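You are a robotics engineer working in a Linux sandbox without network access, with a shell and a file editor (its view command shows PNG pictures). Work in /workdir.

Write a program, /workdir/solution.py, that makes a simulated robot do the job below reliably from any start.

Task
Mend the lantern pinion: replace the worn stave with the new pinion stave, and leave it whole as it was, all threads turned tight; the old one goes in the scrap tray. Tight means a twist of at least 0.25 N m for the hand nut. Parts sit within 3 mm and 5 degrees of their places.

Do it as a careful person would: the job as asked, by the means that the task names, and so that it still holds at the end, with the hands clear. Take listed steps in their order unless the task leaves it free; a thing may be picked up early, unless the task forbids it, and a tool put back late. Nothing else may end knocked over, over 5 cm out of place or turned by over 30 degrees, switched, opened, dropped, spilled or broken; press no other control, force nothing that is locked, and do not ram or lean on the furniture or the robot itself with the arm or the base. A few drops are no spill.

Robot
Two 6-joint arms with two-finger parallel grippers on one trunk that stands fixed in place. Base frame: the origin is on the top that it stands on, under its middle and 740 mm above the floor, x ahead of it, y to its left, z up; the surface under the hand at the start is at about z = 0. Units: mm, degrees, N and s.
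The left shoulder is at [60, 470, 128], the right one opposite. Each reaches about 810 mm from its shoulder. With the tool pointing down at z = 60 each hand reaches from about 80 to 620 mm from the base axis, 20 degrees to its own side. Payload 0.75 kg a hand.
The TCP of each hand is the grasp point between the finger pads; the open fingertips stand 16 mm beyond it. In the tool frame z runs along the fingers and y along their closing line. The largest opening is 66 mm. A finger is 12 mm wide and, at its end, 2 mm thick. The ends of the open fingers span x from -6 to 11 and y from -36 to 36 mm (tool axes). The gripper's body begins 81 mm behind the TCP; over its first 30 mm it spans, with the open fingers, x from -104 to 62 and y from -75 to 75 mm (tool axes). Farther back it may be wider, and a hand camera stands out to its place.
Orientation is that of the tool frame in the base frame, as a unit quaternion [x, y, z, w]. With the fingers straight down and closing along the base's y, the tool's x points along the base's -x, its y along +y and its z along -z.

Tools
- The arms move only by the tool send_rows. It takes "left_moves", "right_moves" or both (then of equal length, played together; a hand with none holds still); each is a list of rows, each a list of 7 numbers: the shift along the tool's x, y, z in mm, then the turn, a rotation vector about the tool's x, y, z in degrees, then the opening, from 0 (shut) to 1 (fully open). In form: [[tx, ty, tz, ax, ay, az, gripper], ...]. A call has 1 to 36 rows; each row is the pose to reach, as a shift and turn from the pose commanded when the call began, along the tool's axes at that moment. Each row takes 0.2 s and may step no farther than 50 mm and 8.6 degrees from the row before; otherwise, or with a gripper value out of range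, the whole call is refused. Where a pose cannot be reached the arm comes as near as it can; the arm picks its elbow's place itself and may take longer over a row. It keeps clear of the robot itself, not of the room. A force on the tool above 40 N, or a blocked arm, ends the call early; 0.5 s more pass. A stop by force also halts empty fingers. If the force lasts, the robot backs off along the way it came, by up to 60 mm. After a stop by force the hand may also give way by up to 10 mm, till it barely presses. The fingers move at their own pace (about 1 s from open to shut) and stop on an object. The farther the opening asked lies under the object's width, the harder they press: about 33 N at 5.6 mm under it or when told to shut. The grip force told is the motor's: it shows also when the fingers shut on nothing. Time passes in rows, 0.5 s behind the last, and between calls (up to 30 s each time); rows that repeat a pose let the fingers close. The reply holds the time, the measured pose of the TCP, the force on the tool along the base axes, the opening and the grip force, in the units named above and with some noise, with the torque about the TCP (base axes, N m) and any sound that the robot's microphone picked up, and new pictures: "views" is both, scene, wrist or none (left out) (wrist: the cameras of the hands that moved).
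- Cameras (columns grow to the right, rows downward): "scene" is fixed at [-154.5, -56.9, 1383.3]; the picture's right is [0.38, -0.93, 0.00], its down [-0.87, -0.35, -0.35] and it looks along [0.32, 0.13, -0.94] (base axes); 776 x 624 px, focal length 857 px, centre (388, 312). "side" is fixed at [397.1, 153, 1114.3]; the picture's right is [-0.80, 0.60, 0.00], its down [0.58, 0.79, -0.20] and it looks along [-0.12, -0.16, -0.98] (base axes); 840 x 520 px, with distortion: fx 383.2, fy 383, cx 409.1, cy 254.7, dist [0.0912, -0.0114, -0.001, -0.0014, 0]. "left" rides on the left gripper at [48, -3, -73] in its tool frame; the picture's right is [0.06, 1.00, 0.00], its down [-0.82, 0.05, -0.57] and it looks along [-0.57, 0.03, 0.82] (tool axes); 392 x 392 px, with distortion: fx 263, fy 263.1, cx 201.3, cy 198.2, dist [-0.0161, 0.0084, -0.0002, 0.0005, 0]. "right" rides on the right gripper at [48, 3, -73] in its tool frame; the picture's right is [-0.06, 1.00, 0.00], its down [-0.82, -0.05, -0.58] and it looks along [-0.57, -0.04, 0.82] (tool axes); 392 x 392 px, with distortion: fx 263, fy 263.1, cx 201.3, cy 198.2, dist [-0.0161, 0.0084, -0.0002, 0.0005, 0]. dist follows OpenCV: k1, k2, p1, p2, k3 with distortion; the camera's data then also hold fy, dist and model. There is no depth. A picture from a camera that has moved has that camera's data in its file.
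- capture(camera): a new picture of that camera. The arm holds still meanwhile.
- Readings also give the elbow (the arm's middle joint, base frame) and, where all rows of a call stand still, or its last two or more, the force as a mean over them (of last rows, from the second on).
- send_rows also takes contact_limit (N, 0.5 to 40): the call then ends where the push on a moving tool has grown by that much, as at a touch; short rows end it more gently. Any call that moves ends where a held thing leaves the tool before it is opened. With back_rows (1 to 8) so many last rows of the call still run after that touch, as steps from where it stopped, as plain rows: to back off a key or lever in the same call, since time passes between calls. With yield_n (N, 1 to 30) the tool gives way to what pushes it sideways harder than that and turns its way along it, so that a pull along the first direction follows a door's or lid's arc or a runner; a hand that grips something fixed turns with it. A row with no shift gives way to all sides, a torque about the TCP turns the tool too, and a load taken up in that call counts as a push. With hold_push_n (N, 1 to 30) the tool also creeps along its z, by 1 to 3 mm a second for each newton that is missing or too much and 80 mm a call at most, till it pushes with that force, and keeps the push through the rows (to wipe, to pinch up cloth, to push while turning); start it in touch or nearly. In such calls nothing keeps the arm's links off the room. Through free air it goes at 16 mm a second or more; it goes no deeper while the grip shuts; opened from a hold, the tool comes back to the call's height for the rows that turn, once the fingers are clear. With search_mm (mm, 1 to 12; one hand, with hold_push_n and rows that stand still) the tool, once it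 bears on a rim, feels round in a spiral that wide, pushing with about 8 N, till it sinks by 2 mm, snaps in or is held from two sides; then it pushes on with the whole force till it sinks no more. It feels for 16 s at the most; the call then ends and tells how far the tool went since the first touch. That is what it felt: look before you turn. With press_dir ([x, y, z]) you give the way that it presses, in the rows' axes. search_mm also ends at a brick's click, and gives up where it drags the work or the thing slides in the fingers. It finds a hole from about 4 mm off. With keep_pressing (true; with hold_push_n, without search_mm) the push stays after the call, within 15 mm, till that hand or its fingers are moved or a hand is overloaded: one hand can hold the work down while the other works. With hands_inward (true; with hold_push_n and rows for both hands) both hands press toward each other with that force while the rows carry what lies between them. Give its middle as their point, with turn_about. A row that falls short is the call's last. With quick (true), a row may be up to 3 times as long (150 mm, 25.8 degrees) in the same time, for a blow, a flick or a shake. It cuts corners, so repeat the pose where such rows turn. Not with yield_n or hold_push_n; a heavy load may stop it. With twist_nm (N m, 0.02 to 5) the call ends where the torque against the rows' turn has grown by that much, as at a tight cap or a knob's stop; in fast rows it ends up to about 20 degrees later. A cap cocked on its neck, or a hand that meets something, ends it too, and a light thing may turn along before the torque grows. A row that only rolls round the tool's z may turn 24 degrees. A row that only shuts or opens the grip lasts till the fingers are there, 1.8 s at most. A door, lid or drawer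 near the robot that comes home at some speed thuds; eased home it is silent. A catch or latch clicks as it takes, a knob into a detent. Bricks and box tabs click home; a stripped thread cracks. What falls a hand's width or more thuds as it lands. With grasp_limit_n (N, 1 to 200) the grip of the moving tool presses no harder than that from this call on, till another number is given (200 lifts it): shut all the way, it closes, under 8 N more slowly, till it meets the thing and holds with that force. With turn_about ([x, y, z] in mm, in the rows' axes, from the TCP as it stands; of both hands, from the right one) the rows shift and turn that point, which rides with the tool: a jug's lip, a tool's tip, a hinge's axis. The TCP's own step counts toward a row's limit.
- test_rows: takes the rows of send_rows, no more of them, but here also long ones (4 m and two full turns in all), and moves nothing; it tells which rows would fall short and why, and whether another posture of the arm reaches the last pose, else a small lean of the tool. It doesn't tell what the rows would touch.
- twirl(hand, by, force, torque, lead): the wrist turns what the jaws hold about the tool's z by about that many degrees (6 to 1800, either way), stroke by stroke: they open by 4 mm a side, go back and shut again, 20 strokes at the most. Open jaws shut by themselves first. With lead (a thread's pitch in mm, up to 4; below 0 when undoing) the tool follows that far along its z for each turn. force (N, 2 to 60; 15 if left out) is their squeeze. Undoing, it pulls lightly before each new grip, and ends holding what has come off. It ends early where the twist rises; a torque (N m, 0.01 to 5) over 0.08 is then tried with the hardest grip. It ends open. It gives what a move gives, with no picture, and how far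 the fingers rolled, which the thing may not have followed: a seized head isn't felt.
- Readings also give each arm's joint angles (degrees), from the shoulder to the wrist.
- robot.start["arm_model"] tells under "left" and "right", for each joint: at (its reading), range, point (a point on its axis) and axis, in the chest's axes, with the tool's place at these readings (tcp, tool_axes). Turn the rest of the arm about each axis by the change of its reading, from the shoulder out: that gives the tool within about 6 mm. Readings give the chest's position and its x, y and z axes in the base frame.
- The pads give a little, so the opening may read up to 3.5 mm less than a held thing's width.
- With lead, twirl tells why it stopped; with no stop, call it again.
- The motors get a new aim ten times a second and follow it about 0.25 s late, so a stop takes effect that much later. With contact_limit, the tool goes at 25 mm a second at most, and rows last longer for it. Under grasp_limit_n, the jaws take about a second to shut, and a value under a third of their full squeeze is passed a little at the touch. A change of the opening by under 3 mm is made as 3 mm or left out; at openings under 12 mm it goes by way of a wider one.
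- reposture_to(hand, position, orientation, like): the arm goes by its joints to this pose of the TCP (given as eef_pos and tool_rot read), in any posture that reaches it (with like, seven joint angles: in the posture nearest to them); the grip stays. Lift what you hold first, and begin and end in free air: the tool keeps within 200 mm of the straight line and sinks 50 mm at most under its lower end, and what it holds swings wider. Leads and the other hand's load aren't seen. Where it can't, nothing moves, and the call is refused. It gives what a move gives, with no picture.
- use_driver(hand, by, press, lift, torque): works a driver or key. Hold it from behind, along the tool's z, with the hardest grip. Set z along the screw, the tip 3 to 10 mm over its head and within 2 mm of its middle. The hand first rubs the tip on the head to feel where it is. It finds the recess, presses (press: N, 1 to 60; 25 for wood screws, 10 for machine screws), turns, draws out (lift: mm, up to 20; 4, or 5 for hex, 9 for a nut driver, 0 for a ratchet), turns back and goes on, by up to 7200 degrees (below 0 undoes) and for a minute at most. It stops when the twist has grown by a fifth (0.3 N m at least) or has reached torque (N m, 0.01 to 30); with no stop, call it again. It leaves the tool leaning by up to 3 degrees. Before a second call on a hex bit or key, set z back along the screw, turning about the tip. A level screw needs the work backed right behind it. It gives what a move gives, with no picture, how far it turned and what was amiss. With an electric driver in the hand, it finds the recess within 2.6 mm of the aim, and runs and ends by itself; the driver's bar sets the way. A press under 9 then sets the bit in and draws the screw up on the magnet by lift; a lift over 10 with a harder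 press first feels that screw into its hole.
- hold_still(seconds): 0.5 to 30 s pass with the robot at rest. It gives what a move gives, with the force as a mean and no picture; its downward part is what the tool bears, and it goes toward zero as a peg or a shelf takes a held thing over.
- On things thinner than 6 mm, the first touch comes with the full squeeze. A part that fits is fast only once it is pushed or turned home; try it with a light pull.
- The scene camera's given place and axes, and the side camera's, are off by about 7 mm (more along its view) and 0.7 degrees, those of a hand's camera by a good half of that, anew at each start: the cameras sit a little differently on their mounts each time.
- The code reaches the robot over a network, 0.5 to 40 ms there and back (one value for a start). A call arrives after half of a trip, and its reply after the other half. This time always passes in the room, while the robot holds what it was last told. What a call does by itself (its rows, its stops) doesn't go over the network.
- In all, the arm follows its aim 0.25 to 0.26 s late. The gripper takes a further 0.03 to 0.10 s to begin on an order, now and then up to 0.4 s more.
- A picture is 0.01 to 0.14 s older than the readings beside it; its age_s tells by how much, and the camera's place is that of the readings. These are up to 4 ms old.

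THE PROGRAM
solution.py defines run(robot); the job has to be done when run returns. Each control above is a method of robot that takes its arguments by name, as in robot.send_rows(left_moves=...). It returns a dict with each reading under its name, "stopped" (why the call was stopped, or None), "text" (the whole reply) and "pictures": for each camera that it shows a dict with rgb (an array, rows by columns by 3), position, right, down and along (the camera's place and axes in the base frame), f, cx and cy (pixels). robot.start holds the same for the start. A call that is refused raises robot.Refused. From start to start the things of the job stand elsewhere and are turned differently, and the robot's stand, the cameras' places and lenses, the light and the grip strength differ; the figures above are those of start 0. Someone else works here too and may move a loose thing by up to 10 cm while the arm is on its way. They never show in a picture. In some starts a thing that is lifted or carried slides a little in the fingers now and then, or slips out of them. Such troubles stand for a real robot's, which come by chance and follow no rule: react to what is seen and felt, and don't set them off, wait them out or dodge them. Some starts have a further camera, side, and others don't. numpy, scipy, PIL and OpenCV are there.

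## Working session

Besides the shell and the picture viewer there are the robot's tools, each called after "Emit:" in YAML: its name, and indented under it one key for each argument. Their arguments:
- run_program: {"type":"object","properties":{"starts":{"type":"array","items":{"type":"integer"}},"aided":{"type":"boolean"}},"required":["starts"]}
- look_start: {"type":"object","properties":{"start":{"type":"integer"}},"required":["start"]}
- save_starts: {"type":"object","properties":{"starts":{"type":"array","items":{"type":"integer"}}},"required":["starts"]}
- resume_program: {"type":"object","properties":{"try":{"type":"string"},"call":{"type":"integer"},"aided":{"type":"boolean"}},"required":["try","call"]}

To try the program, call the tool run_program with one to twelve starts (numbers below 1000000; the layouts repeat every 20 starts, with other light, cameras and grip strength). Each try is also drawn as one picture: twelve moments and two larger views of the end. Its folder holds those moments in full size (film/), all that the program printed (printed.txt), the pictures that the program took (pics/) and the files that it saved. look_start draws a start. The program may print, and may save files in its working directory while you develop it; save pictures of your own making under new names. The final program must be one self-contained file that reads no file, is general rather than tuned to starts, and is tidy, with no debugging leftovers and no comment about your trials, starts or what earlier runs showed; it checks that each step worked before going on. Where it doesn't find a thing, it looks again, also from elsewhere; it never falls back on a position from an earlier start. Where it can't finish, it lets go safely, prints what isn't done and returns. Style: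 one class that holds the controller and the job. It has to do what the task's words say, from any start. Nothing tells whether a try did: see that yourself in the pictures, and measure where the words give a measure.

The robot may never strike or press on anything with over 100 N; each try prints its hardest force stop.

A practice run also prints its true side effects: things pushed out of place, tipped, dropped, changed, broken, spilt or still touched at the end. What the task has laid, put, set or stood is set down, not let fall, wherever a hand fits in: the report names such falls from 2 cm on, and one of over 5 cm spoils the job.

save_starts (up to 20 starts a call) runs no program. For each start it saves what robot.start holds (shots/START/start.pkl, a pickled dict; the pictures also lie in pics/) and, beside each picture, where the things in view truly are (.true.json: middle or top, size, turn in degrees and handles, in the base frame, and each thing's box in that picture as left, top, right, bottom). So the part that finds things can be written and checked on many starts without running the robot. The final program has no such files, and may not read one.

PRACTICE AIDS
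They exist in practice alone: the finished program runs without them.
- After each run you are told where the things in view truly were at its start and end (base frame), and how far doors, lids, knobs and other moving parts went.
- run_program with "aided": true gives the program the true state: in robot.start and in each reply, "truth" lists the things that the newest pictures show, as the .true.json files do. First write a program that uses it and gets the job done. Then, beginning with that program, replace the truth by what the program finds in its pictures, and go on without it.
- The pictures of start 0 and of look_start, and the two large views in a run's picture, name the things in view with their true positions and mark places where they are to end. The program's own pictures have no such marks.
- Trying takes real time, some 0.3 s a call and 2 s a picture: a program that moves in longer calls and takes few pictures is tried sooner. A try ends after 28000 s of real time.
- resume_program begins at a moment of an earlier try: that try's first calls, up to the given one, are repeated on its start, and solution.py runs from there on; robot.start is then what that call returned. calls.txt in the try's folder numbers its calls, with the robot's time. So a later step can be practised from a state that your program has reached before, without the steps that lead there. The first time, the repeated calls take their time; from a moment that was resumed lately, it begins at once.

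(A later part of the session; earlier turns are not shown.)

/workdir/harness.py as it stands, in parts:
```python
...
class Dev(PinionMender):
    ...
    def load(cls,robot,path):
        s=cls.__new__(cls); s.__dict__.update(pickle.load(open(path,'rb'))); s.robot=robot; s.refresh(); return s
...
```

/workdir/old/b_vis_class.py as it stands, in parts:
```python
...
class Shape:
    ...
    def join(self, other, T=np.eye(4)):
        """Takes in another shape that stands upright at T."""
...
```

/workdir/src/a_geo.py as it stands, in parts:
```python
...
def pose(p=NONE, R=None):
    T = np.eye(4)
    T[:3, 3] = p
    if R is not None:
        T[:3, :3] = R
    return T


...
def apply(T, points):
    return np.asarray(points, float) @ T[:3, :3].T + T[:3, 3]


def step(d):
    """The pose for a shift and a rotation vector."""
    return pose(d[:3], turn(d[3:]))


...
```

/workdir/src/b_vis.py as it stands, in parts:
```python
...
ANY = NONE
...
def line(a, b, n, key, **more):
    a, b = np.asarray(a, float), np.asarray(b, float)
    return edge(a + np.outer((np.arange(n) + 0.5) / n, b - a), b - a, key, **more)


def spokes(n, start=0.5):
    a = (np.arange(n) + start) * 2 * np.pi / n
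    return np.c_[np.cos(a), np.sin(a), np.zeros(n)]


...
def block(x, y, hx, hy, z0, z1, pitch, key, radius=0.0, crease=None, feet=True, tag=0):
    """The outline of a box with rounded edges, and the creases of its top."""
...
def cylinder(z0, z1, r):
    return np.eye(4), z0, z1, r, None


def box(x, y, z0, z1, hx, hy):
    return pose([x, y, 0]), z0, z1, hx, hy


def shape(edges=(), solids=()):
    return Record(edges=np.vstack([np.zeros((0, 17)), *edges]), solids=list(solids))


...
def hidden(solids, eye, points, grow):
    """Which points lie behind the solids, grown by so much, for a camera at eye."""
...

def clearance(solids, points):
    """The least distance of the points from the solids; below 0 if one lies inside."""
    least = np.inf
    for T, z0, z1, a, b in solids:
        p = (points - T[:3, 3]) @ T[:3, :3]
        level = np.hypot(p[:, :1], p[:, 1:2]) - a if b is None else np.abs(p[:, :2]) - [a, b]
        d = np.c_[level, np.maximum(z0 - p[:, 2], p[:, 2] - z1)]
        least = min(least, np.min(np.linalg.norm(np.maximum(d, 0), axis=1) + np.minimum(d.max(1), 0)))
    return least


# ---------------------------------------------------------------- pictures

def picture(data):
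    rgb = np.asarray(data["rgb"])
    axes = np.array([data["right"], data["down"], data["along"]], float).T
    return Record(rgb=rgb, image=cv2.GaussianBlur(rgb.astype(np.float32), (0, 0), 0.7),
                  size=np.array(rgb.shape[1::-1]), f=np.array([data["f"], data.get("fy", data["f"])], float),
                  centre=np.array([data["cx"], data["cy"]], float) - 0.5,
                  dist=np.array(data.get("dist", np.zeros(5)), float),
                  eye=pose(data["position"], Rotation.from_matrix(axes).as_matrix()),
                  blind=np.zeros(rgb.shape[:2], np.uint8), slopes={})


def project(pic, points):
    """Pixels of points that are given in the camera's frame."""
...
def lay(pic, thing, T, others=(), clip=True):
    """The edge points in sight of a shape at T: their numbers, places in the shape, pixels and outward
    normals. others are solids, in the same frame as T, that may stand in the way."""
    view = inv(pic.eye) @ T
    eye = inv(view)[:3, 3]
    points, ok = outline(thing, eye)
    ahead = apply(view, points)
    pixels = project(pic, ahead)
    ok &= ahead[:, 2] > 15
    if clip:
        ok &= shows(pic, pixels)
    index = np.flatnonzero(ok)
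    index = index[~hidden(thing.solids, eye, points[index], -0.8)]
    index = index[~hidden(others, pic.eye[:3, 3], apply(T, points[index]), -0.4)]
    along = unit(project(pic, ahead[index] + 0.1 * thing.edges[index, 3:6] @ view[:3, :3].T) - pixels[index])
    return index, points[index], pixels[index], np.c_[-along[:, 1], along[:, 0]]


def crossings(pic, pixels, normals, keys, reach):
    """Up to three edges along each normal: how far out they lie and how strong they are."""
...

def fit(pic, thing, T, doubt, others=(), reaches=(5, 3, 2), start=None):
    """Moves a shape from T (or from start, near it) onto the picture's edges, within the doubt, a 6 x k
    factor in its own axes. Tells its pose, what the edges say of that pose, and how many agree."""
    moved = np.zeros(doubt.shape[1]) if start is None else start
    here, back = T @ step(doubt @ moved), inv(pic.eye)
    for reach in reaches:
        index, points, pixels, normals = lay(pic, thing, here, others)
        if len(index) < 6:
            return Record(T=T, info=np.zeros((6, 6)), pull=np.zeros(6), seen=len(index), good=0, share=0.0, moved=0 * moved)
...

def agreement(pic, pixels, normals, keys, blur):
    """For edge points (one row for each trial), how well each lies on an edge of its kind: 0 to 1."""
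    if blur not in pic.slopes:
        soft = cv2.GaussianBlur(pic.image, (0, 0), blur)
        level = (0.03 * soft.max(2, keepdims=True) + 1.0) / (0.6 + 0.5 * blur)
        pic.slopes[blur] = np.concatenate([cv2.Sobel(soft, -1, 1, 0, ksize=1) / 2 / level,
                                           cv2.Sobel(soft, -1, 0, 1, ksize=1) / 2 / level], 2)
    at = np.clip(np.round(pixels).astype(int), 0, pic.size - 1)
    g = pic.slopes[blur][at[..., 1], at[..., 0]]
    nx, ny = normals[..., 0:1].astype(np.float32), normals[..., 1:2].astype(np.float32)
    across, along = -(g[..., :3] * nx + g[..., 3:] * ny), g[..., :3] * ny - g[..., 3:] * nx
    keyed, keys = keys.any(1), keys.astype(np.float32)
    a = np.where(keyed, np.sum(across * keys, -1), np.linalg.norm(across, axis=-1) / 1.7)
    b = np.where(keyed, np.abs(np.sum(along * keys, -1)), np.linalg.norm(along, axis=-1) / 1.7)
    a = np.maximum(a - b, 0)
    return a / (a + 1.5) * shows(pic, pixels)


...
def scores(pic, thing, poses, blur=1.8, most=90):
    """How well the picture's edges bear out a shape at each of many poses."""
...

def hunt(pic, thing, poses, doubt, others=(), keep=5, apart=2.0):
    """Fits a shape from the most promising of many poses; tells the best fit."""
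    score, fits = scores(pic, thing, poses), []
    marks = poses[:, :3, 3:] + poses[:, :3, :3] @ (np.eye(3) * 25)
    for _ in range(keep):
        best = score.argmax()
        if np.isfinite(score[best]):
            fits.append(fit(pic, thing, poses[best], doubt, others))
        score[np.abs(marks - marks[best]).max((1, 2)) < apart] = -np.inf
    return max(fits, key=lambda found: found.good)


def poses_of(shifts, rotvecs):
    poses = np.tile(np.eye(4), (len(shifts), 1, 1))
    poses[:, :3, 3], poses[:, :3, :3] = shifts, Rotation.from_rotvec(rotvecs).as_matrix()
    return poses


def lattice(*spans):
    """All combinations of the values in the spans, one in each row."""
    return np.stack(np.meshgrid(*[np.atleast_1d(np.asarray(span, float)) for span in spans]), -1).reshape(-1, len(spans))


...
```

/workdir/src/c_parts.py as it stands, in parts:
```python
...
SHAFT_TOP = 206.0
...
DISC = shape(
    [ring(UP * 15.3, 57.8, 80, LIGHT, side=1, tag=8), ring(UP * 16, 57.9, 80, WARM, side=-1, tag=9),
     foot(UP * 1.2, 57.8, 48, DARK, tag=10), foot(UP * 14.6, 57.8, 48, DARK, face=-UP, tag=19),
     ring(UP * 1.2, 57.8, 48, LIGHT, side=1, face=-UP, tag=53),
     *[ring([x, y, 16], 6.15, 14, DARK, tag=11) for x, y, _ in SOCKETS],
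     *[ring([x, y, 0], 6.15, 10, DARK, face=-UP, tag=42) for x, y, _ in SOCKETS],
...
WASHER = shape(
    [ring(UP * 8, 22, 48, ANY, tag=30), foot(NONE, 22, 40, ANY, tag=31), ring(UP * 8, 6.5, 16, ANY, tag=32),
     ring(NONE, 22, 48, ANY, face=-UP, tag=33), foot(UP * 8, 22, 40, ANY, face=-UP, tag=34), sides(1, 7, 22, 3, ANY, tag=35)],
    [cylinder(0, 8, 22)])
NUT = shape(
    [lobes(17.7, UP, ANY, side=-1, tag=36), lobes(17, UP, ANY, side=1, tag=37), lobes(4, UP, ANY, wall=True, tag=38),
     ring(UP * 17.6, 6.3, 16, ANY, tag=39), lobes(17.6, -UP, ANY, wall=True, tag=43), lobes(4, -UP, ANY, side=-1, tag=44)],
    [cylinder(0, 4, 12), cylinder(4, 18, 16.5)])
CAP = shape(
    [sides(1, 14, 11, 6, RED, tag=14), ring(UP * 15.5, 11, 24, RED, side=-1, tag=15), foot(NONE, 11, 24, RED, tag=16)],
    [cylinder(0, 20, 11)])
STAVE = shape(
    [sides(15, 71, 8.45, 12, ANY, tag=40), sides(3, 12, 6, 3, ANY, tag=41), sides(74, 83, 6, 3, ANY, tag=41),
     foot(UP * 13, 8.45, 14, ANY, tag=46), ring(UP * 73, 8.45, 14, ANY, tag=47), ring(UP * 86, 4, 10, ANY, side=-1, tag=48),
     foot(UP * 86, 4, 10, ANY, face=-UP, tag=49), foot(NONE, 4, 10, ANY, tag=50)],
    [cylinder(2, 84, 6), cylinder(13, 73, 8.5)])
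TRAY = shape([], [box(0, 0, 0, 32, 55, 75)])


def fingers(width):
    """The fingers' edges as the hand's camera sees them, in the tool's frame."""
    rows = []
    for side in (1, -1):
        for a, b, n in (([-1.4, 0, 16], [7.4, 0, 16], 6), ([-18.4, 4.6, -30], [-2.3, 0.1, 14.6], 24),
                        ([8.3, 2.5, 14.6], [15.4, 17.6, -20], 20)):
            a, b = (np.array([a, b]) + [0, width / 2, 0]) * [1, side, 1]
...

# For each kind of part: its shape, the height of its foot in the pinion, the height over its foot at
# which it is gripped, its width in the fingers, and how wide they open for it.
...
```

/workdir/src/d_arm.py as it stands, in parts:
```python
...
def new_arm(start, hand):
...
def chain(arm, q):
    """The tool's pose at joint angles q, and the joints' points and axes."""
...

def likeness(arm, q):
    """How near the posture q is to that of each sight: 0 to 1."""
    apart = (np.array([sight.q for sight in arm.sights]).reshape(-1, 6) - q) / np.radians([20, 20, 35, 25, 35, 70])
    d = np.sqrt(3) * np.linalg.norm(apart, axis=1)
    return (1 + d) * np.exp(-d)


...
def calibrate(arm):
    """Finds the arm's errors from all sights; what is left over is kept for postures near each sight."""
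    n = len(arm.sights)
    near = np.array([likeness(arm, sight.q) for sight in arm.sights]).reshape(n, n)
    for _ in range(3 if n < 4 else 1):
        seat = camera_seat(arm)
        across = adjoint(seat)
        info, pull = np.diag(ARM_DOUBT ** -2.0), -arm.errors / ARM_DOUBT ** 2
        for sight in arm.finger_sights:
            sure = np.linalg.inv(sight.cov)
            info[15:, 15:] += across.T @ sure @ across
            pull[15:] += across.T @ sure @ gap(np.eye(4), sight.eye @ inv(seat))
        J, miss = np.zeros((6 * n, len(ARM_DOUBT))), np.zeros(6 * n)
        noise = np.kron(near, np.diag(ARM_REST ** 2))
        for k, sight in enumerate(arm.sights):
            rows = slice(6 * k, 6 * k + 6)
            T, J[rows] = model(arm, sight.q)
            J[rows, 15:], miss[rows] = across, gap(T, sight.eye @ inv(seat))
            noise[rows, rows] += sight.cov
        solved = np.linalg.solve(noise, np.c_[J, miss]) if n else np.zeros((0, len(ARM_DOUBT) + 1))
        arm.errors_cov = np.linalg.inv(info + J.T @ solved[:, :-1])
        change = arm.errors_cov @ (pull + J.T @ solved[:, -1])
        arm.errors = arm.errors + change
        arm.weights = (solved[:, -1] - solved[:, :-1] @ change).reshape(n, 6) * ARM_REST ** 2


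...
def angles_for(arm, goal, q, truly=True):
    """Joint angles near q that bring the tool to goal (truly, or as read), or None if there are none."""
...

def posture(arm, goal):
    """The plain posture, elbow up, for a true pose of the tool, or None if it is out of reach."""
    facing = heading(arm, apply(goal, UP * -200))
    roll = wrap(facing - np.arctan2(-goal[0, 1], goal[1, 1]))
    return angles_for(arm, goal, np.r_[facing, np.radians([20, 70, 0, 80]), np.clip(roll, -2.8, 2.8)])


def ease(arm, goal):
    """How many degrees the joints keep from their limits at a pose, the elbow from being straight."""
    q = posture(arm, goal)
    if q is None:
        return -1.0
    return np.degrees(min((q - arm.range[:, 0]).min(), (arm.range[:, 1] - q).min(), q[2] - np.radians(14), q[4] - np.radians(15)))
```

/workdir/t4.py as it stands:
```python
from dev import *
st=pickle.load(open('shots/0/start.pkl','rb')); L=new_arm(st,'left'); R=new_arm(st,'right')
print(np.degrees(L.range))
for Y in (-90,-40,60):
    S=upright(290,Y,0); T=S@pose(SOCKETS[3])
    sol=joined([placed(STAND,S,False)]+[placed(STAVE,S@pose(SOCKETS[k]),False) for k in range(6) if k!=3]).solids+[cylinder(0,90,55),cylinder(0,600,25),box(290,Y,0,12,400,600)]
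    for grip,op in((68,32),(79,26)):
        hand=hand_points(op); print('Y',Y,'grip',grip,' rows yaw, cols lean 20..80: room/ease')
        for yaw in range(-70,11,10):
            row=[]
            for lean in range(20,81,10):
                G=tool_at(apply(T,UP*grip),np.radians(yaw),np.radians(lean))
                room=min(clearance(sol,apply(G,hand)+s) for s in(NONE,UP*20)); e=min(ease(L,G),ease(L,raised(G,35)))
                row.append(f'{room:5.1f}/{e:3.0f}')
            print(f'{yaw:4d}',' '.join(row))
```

```bash
cd /workdir; grep -v "  steer" runs/011_start0/log.txt | cut -c1-200 | head -22; grep -n "" shapefit.py
```

```text
[127 123s] begin tool [289.5 -40.4 200.7] yaw 61.8 roll -0.5 w 54.4 0.1 F [-6.4 -9.4 -6.2] M [-0.02, -0.06, -0.02] [([290.0, -40.0, 185.0], -90.0, 0)]
[129 127s] look right 263 284 moved [0.7  0.27 0.27] strain 1.5
[129 127s] back tool [290.3 -38.8 200.6] yaw -89.7 roll 150.9 w 54.4 0.0 F [3.  6.3 3.5] M [-0.12, 0.15, 0.07] [([290.0, -40.0, 185.0], -90.0, 0)]
[132 129s] steered tool [290.3 -39.1 197.9] yaw -89.8 roll 151.0 w 54.4 0.0 F [ 8.8 15.1  7.5] M [-0.3, 0.24, 0.01] [([290.0, -40.0, 185.0], -90.0, 0)]
[133 130s] shut tool [290.  -39.2 197.8] yaw -89.8 roll 151.0 w 34.0 32.5 F [ 4.8 10.6  3.4] M [-0.4, -0.1, -0.04] [([290.0, -40.0, 185.0], -90.0, 0)]
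[134 131s] slow tool [290.  -39.1 197.8] yaw -88.5 roll 149.7 w 34.0 33.2 F [ 8.3 17.9 10.9] M [-0.45, 0.37, -0.24] [([290.0, -40.0, 185.0], -90.0, 0)]
[135 132s] slow tool [290.  -39.2 197.8] yaw -86.7 roll 147.9 w 34.0 33.1 F [11.2 20.3 11.1] M [-0.42, 0.42, -0.21] [([290.0, -40.0, 185.0], -90.0, 0)]
[136 133s] slow tool [290.  -39.3 197.9] yaw -84.4 roll 145.6 w 34.0 33.1 F [1.2 3.6 0.2] M [0.19, -0.35, -0.19] [([290.0, -40.0, 185.0], -90.0, 0)]
[137 134s] slow tool [289.8 -39.3 197.9] yaw -82.3 roll 143.5 w 34.0 33.1 F [ 5.6 13.   5.1] M [-0.34, 0.29, -0.16] [([290.0, -40.0, 185.0], -90.0, 0)]
[138 135s] slow tool [289.8 -39.2 197.9] yaw -80.2 roll 141.4 w 34.0 33.1 F [ 6.5 12.3  4.8] M [-0.45, 0.43, -0.16] [([290.0, -40.0, 185.0], -90.0, 0)]
[139 136s] slow tool [289.8 -39.2 197.9] yaw -78.4 roll 139.6 w 34.0 32.8 F [ 9.2 18.7 10.9] M [-0.52, 0.43, -0.15] [([290.0, -40.0, 185.0], -90.0, 0)]
[140 137s] slow tool [289.8 -39.2 197.9] yaw -76.2 roll 137.4 w 34.0 33.4 F [ 5.8 12.9  5. ] M [-0.46, 0.45, -0.14] [([290.0, -40.0, 185.0], -90.0, 0)]
[141 138s] slow tool [289.7 -39.2 197.9] yaw -74.3 roll 135.5 w 34.0 33.3 F [ 4.9 12.3  5.5] M [-0.48, 0.43, -0.11] [([290.0, -40.0, 185.0], -90.0, 0)]
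[142 141s] look right 110 144 moved [ 0.31 -0.22  0.22] strain 1.0
[142 141s] stroke tool [290.7 -39.8 199.1] yaw -150.3 roll -148.6 w 33.9 32.3 F [ 8.6 16.4  8.5] M [-0.37, 0.35, -0.11] [([290.0, -40.0, 186.0], -150.0, 0)]
[143 143s] look right 129 164 moved [ 0.01 -0.04  0.1 ] strain 0.3
[143 143s] open tool [290.7 -39.7 199.1] yaw -150.2 roll -148.7 w 55.9 0.2 F [-1.6 -2.  -1.6] M [-0.03, -0.02, -0.05] [([290.0, -40.0, 186.0], -150.0, 0)]
[144 147s] look right 263 284 moved [0.06 0.01 0.04] strain 0.3
[144 147s] back tool [290.3 -40.5 196.7] yaw -89.5 roll 150.6 w 55.9 0.0 F [ 5.7 11.   5.2] M [-0.32, 0.21, 0.05] [([290.0, -40.0, 186.0], -150.0, 0)]
[144 147s] steered tool [290.3 -40.5 196.7] yaw -89.5 roll 150.6 w 55.9 0.0 F [ 5.7 11.   5.2] M [-0.32, 0.21, 0.05] [([290.0, -40.0, 186.0], -150.0, 0)]
[144 147s] MARK str0 call 144
[145 148s] shut tool [290.  -40.6 196.8] yaw -89.8 roll 150.9 w 33.9 33.3 F [ 2.   1.3 -0.2] M [0.1, 0.32, 0.07] [([290.0, -40.0, 186.0], -150.0, 0)]
1:from harness import *
2:def load(run,call):
3:    f=sorted(glob.glob(f'/workdir/runs/{run}*/ov/{call:04d}_*.pkl'))[0]; d,parts,W,arms=pickle.load(open(f,'rb')); return repic(d),parts,W,arms
4:def test(run,call,thing,T,doubt=spread(2,3),others=(),reach=9,crop=None,scale=3.4,gam=0.75):
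5:    pic,parts,W,arms=load(run,call)
6:    if callable(T): T=T(parts,W,arms)
7:    if callable(others): others=others(parts,W,arms)
8:    f=search(pic,thing,T,doubt,reach,others); f=fit(pic,thing,f.T,doubt,others,reaches=(3,2.5))
9:    idx,pts,px,nr,pl,w,miss=pic.last; dist=np.linalg.norm(apply(f.T,pts)-pic.eye[:3,3],axis=1); tags=thing.edges[idx,16]
10:    g=gap(T,f.T)
11:    print(call,f.good,f.seen,'T',f.T[:3,3].round(1),'yaw',np.degrees(yaw_of(f.T)).round(1),'tilt',tilt_of(f.T).round(1),'moved',g[:3].round(1),np.degrees(g[3:]).round(1))
12:    print('    ',' '.join(f'{int(t)}:{np.median((miss*dist/263)[(tags==t)&(w>0)]):+.2f}({((tags==t)&(w>0)&(abs(miss)<1)).sum()}/{(tags==t).sum()})' for t in np.unique(tags) if ((tags==t)&(w>0)).any()))
13:    pic.rgb=(255*(pic.rgb/255.)**gam).astype(np.uint8)
14:    if crop is None: c=np.round((px.min(0)+px.max(0))/2); crop=[c[0]-75,c[1]-75,c[0]+75,c[1]+75]
15:    return overlay(pic,[(thing,f.T,others)],scale,crop,str(call))
16:held=lambda n,h='right': (lambda P,W,A: A[h][0]@P[n][1])
17:lying=lambda n: (lambda P,W,A: P[n][0])
18:if __name__=='__main__':
19:    ims=[test('013',215,NUT,held('nut')),test('013',237,NUT,lying('nut'),spread([2,2,.2],[.2,.2,5])),test('011',178,NUT,upright(290,-40,186.2,np.radians(30)),spread([1,1,1],[.2,.2,5]),[cylinder(0,0,1)]),
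20:         test('013',260,WASHER,held('washer')),test('013',277,WASHER,held('washer')),test('013',291,WASHER,held('washer')),test('013',294,WASHER,held('washer')),test('013',316,WASHER,lying('washer'),spread([2,2,.2],.2)),test('013',292,WASHER,held('washer'))]
21:    grid(ims,cols=3)
22:    D=joined([DISC,HUB_TOP])
23:    for c in (343,365,366,386,387,389): test('013',c,D,held('disc'),spread(2,[4,4,8]),reach=15)
```

```bash
cd /workdir; mkdir -p old/v1; cp src/*.py dev.py harness.py exp.py old/v1/; cat > edit1.py <<'E'
import re
s=open('src/b_vis.py').read()
a=s.index('def fit(pic, thing'); b=s.index('def agreement(')
s=s[:a]+'''def matches(pic, thing, T, others, reach):
    """A shape's edge points in a picture, each with the picture's edges near it."""
    index, points, pixels, normals = lay(pic, thing, T, others)
    if len(index) < 4:
        return None
    places, strengths = crossings(pic, pixels, normals, thing.edges[index, 7:10], reach)
    return Record(pic=pic, index=index, points=points, pixels=pixels, normals=normals, places=places,
                  trust=np.where(strengths > 0.6, strengths / (strengths + 1.5), 0))


def misfit(match, T, width):
    """How many pixels each point lies from its likeliest edge, its weight, and how it moves with the pose."""
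    view = inv(match.pic.eye) @ T
    ahead = apply(view, match.points)
    miss = match.places - np.sum((project(match.pic, ahead) - match.pixels) * match.normals, 1)[:, None]
    weight = match.trust / (1 + (miss / width) ** 2) ** 2
    pick = np.arange(len(miss)), weight.argmax(1)
    n = match.normals * match.pic.f / ahead[:, 2:]
    push = np.c_[n, -np.sum(n * ahead[:, :2], 1) / ahead[:, 2]] @ view[:3, :3]
    match.pic.last = (match.index, match.points, miss[pick], weight[pick])  # DEV
    return miss[pick], weight[pick], np.c_[push, np.cross(match.points, push)]


def fit(pics, thing, T, doubt, others=(), reaches=(5, 3, 2), start=None):
    """Moves a shape from T (or from start, near it) onto the pictures' edges, within the doubt, a 6 x k
    factor in its own axes. Tells its pose, what the edges say of that pose, and how many agree."""
    moved = np.zeros(doubt.shape[1]) if start is None else start
    here = T @ step(doubt @ moved)
    for reach in reaches:
        found = [match for match in (matches(pic, thing, here, others, reach) for pic in pics) if match]
        if not found:
            return Record(T=T, info=np.zeros((6, 6)), pull=np.zeros(6), seen=0, good=0, share=0.0, moved=0 * moved)
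        for width in (0.8 * reach, 0.5 * reach, 0.4 * reach):
            miss, weight, J = map(np.concatenate, zip(*[misfit(match, here, width) for match in found]))
            weight = weight / (0.35 * reach) ** 2
            info, pull = J.T @ (J * weight[:, None]), J.T @ (miss * weight)
            change = np.linalg.solve(doubt.T @ info @ doubt + np.eye(len(moved)), doubt.T @ pull - moved)
            moved = moved + change
            here = T @ step(doubt @ moved)
            pull = pull - info @ doubt @ change
    good = (np.abs(miss) < 1.0) & (weight > 0)
    return Record(T=here, info=info, pull=pull, seen=len(good), good=int(good.sum()), share=good.mean(), moved=moved)


'''+s[b:]
s=s.replace('fit(pic, thing, T, doubt, others','fit([pic], thing, T, doubt, others')
a=s.index('def hunt('); b=s.index('def poses_of(')
s=s[:a]+'''def peaks(score, poses, keep, apart):
    """The best of the poses, no two of them nearer to each other than apart."""
    marks, score, best = poses[:, :3, 3:] + poses[:, :3, :3] * 25, score.copy(), []
    while len(best) < keep and np.isfinite(score.max()):
        best.append(score.argmax())
        score[np.abs(marks - marks[best[-1]]).max((1, 2)) < apart] = -np.inf
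    return poses[best]


def hunt(pics, thing, poses, doubt, others=(), keep=5, apart=2.0, blur=1.8):
    """Fits a shape from the most promising of many poses; tells the best fit."""
    score = sum(scores(pic, thing, poses, blur) for pic in pics)
    return max((fit(pics, thing, T, doubt, others) for T in peaks(score, poses, keep, apart)), key=merit)


def merit(found):
    return found.good - 0.5 * (found.seen - found.good)


def poses_of(*spans):
    """Poses for all combinations of shifts along x, y, z and turns about them, in degrees."""
    rows = lattice(*spans)
    poses = np.tile(np.eye(4), (len(rows), 1, 1))
    poses[:, :3, 3], poses[:, :3, :3] = rows[:, :3], Rotation.from_rotvec(rows[:, 3:], degrees=True).as_matrix()
    return poses


def products(A, B):
    return (A[:, None] @ B[None]).reshape(-1, 4, 4)


'''+s[s.index('def lattice('):]
s=s.replace("blind=np.zeros(rgb.shape[:2], np.uint8), slopes={})","blind=np.zeros(rgb.shape[:2], np.uint8), solids=[], slopes={})")
s=s.replace("hidden(others, pic.eye[:3, 3]","hidden([*others, *pic.solids], pic.eye[:3, 3]")
a=s.index('def clearance('); b=s.index('# ---------------------------------------------------------------- pictures')
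s=s[:a]+'''def distances(solid, points):
    T, z0, z1, a, b = solid
    p = (points - T[:3, 3]) @ T[:3, :3]
    level = np.hypot(p[:, :1], p[:, 1:2]) - a if b is None else np.abs(p[:, :2]) - [a, b]
    d = np.hstack([level, np.maximum(z0 - p[:, 2:], p[:, 2:] - z1)])
    return np.linalg.norm(np.maximum(d, 0), axis=1) + np.minimum(d.max(1), 0)


def clearance(solids, points, most=40.0):
    """The least distance of the points from the solids, up to most; below 0 if one lies inside."""
    for solid in solids:
        if distances(solid, points[::23]).min() < most + 60:
            most = min(most, distances(solid, points).min())
    return most


def skin(thing):
    """Points all over a round shape."""
    return np.vstack([apply(T, r * spokes(6 + int(r) // 2) + UP * z)
                      for T, z0, z1, r, _ in thing.solids for z in np.linspace(z0, z1, 2 + int(z1 - z0) // 12)])


'''+s[b:]
open('src/b_vis.py','w').write(s)

s=open('src/d_arm.py').read()
s=s.replace('''    """How near the posture q is to that of each sight: 0 to 1."""
    apart = (np.array([sight.q for sight in arm.sights]).reshape(-1, 6) - q) / np.radians([20, 20, 35, 25, 35, 70])
    d = np.sqrt(3) * np.linalg.norm(apart, axis=1)
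    return (1 + d) * np.exp(-d)''','''    """How near the posture q, at the time of the sight number when, is to each sight: 0 to 1."""
    apart = (np.array([sight.q for sight in arm.sights]).reshape(-1, 6) - q) / np.radians([20, 20, 35, 25, 35, 70])
    d = np.sqrt(3) * np.linalg.norm(apart, axis=1)
    order = np.arange(len(d))
    return (1 + d) * np.exp(-d) * (0.6 + 0.4 * 0.6 ** np.abs(order - order[when:][:1]))''').replace('def likeness(arm, q):','def likeness(arm, q, when=-1):')
s=s.replace('likeness(arm, sight.q) for sight in arm.sights','likeness(arm, sight.q, k) for k, sight in enumerate(arm.sights)')
a=s.index('def posture('); b=s.index('def ease(')
s=s[:a]+'''def posture(arm, goal):
    """The plain posture, elbow up, for a true pose of the tool, or None if it is out of reach."""
    T, points, axes = chain(arm, np.zeros(6))
    upper, fore = points[2] - points[1], np.linalg.norm(points[4] - points[2])
    wrist = apply(goal, -UP * np.linalg.norm(T[:3, 3] - points[4])) - points[1]
    a, slant = np.linalg.norm(upper), np.arctan2(upper[0], upper[2])
    cosine = (wrist @ wrist - a * a - fore * fore) / (2 * a * fore)
    if cosine > 1.05:
        return None
    bend = np.arccos(np.clip(cosine, -0.99, 0.99))
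    reach = np.arctan2(np.hypot(*wrist[:2]), wrist[2]) - np.arctan2(fore * np.sin(bend), a + fore * np.cos(bend))
    q = np.r_[np.arctan2(wrist[1], wrist[0]) * np.sign(axes[0, 2]), reach - slant, bend + slant, 0, 0, 0]
    rest = chain(arm, q)[0][:3, :3].T @ goal[:3, :3]
    q[3:] = np.arctan2(rest[1, 2], rest[0, 2]), np.arccos(np.clip(rest[2, 2], -1, 1)), np.arctan2(rest[2, 1], -rest[2, 0])
    q[[3, 5]] *= np.sign(axes[[3, 5], 2])
    return angles_for(arm, goal, np.clip(q, *arm.range.T))


'''+s[b:]
open('src/d_arm.py','w').write(s)

s=open('src/c_parts.py').read()
s=s.replace('TRAY = shape([], [box(0, 0, 0, 32, 55, 75)])','''TRAY = shape(
    [*[line([a * 53.5, b * 66, 32], [a * 53.5, 0, 32], 10, ANY, tag=60) for a in (-1, 1) for b in (-1, 1)],
     *[line([a * 46, b * 73.5, 32], [0, b * 73.5, 32], 7, ANY, tag=60) for a in (-1, 1) for b in (-1, 1)],
     block(0, 0, 50.5, 70.5, 0, 5, 10, ANY, crease=ANY, feet=False, tag=61)],
    [*[box(a * 53.5, 0, 0, 31, 1.5, 75) for a in (-1, 1)], *[box(0, b * 73.5, 0, 31, 55, 1.5) for b in (-1, 1)]])
TRAY_FLOOR = 4.0
# What the hands keep clear of besides: the table, the robot's mast, and whatever stands behind the board.
TABLE = [box(0, 0, -50, 4, 2000, 2000), cylinder(0, 95, 58), box(-90, 0, 0, 900, 118, 30)]
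BEYOND = shape([], [box(480, 0, 0, 330, 200, 600)])''')
a=s.index('# For each kind of part')
s=s[:a]+'''def hand_shape(width):
    """The gripper as solids, in the tool's frame."""
    solids = [box(-21, 0, -111, -81, 83, 75), box(60, 0, -110, -62, 24, 24), box(0, 0, -230, -111, 45, 45)]
    for near, far in ((0, 8), (8, 18), (18, 32), (32, 52), (52, 75), (75, 97)):
        solids += [box(3 - 0.065 * far, side * (width / 2 + 1.25 + 0.22 * far), 16 - far, 16 - near, 5 + 0.305 * far, 1.25 + 0.22 * far)
                   for side in (1, -1)]
    return shape([], solids)


# For each kind of part: its shape and height; the heights of its foot in the pinion and where it first
# meets the pinion; the height over its foot at which it is gripped, its width in the fingers and how wide
# they open for it; after how many degrees it looks the same (0 if round); and the hand's turns against it
# at which the grip is square.
KINDS = {
    "cap": Record(shape=CAP, height=20, seat=196, mouth=SHAFT_TOP, grip=11, width=20.5, opening=44, period=0,
                  squares=np.arange(22.5, 360, 45)),
    "nut": Record(shape=NUT, height=18, seat=176, mouth=SHAFT_TOP, grip=11, width=34, opening=56, period=60,
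                  squares=np.arange(0, 360, 60)),
    "washer": Record(shape=WASHER, height=8, seat=168, mouth=SHAFT_TOP, grip=8.5, width=40, opening=64, period=0,
                     squares=np.arange(22.5, 360, 45)),
    "disc": Record(shape=DISC, height=34, seat=134, mouth=SHAFT_TOP, grip=26, width=34.6, opening=58, period=60,
                   squares=np.arange(22.5, 360, 45)),
    "stave": Record(shape=STAVE, height=86, seat=61, mouth=74, grip=66, width=16, opening=29, period=0,
                    squares=np.arange(0, 360, 10)),
    "tray": Record(shape=TRAY, height=32, period=180),
}


def new_part(name, kind, T, mounted=False, landmark=False):
    return Record(name=name, kind=kind, T=T, mounted=mounted, landmark=landmark, in_hand=None, **vars(KINDS[kind]))
'''
open('src/c_parts.py','w').write(s)
E
python edit1.py
cat > dev.py <<'E'
import sys,pickle,glob,json,time,os
_src='\n\n'.join(open(_f).read().strip('\n')+'\n' for _f in sorted(glob.glob('/workdir/src/[a-z]_*.py')))
_p=f'/tmp/built_{abs(hash(_src))%10**8}.py'; open(_p,'w').write(_src); exec(compile(_src,_p,'exec'))
E
sed -n '3,$p' old/v1/dev.py >> dev.py
cat > t5.py <<'E'
from dev import *
st=pickle.load(open('shots/0/start.pkl','rb'))
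for h in('left','right'):
    L=new_arm(st,h); print(chain(L,np.zeros(6))[2][:,2]); rng=np.random.default_rng(0); bad=0; t=time.time()
    for i in range(200):
        q=np.radians(rng.uniform([-80,-30,20,-90,20,-150],[80,60,130,90,115,150])); T=chain(L,q)[0]; p=posture(L,T)
        if p is None or np.abs(p-q).max()>.01: bad+=1
    print(bad,time.time()-t)
E
python t5.py; python t4.py | head -30 | tail -22
```

```text
[-1.  0.  0. -1.  0. -1.]
1 0.4115638732910156
[ 1.  0. -0.  1. -0.  1.]
1 0.3512718677520752
 -60  -5.1/ 21  -3.6/ 37  -0.6/ 23  -2.8/  8  -3.3/ -1  -5.8/  3  -5.5/ 16
 -50  -4.7/ 17   1.3/ 35  -0.6/ 28  -3.8/ 16  -5.8/ 11  -5.0/ 14  -6.8/ 23
 -40   0.6/ 10  -1.3/ 33  -4.4/ 35  -5.7/ 27  -5.4/ 23  -8.0/ 26  -7.8/ 32
 -30   1.7/ -1  -1.3/ 29  -0.9/ 34  -2.0/ 37  -2.1/ 35  -2.1/ 36  -3.0/ 33
 -20   3.7/ -1   2.5/ 18   2.7/ 29   1.8/ 31   1.7/ 32   2.0/ 30   1.6/ 28
 -10   5.8/ -1   5.3/ -1   5.8/ 19   5.6/ 24   6.1/ 25   6.3/ 23   6.2/ 21
   0   7.0/ -1   7.1/ -1   7.7/ -1   8.7/ -1   9.0/ 14   9.1/ 13   9.4/ 11
  10   7.7/ -1   8.3/ -1   9.2/ -1  10.5/ -1  10.9/ -1  11.4/ -1  11.8/ -1
Y -90 grip 79  rows yaw, cols lean 20..80: room/ease
 -70  -4.7/ 18  -4.2/ 38  -1.3/ 22   3.6/  5  -1.2/-12  -2.3/ -6  -3.3/ -1
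 -60  -4.2/ 16  -3.1/ 37   4.3/ 24   3.5/  9  -1.2/ -0  -2.9/  2  -2.6/ 14
 -50  -4.9/ 12   3.3/ 35   5.6/ 30   1.1/ 18  -1.2/ 12  -1.5/ 14  -2.9/ 22
 -40   1.0/ -1   6.4/ 33   3.1/ 37   1.1/ 28  -3.2/ 24  -3.3/ 26  -3.2/ 32
 -30   7.4/ -1   6.4/ 26   3.9/ 35   3.1/ 37   2.9/ 36   1.8/ 37   0.1/ 34
 -20   9.7/ -1   8.9/ 13   8.0/ 29   7.4/ 32   7.1/ 32   6.0/ 31   5.2/ 29
 -10  12.3/ -1  11.8/ -1  11.4/ 14  11.4/ 25  10.9/ 25  10.1/ 24   7.7/ 22
   0  13.8/ -1  14.0/ -1  14.0/ -1  14.1/ -1  13.9/ 12  13.4/ 14  13.0/ 12
  10  14.1/ -1  14.6/ -1  15.1/ -1  15.8/ -1  16.1/ -1  15.7/ -1  15.2/ -1
Y -40 grip 68  rows yaw, cols lean 20..80: room/ease
 -70  -4.5/ 41  -4.3/ 32  -3.6/ 15  -1.1/ -2  -1.7/-12  -3.2/ -1  -3.6/ -1
 -60  -5.1/ 41  -3.6/ 33  -0.6/ 17  -2.8/  3  -3.3/ -2  -5.8/  4  -5.5/ 12
 -50  -4.7/ 40   1.3/ 36  -0.6/ 22  -3.8/ 12  -5.8/ 10  -5.0/ 14  -6.8/ 25
```

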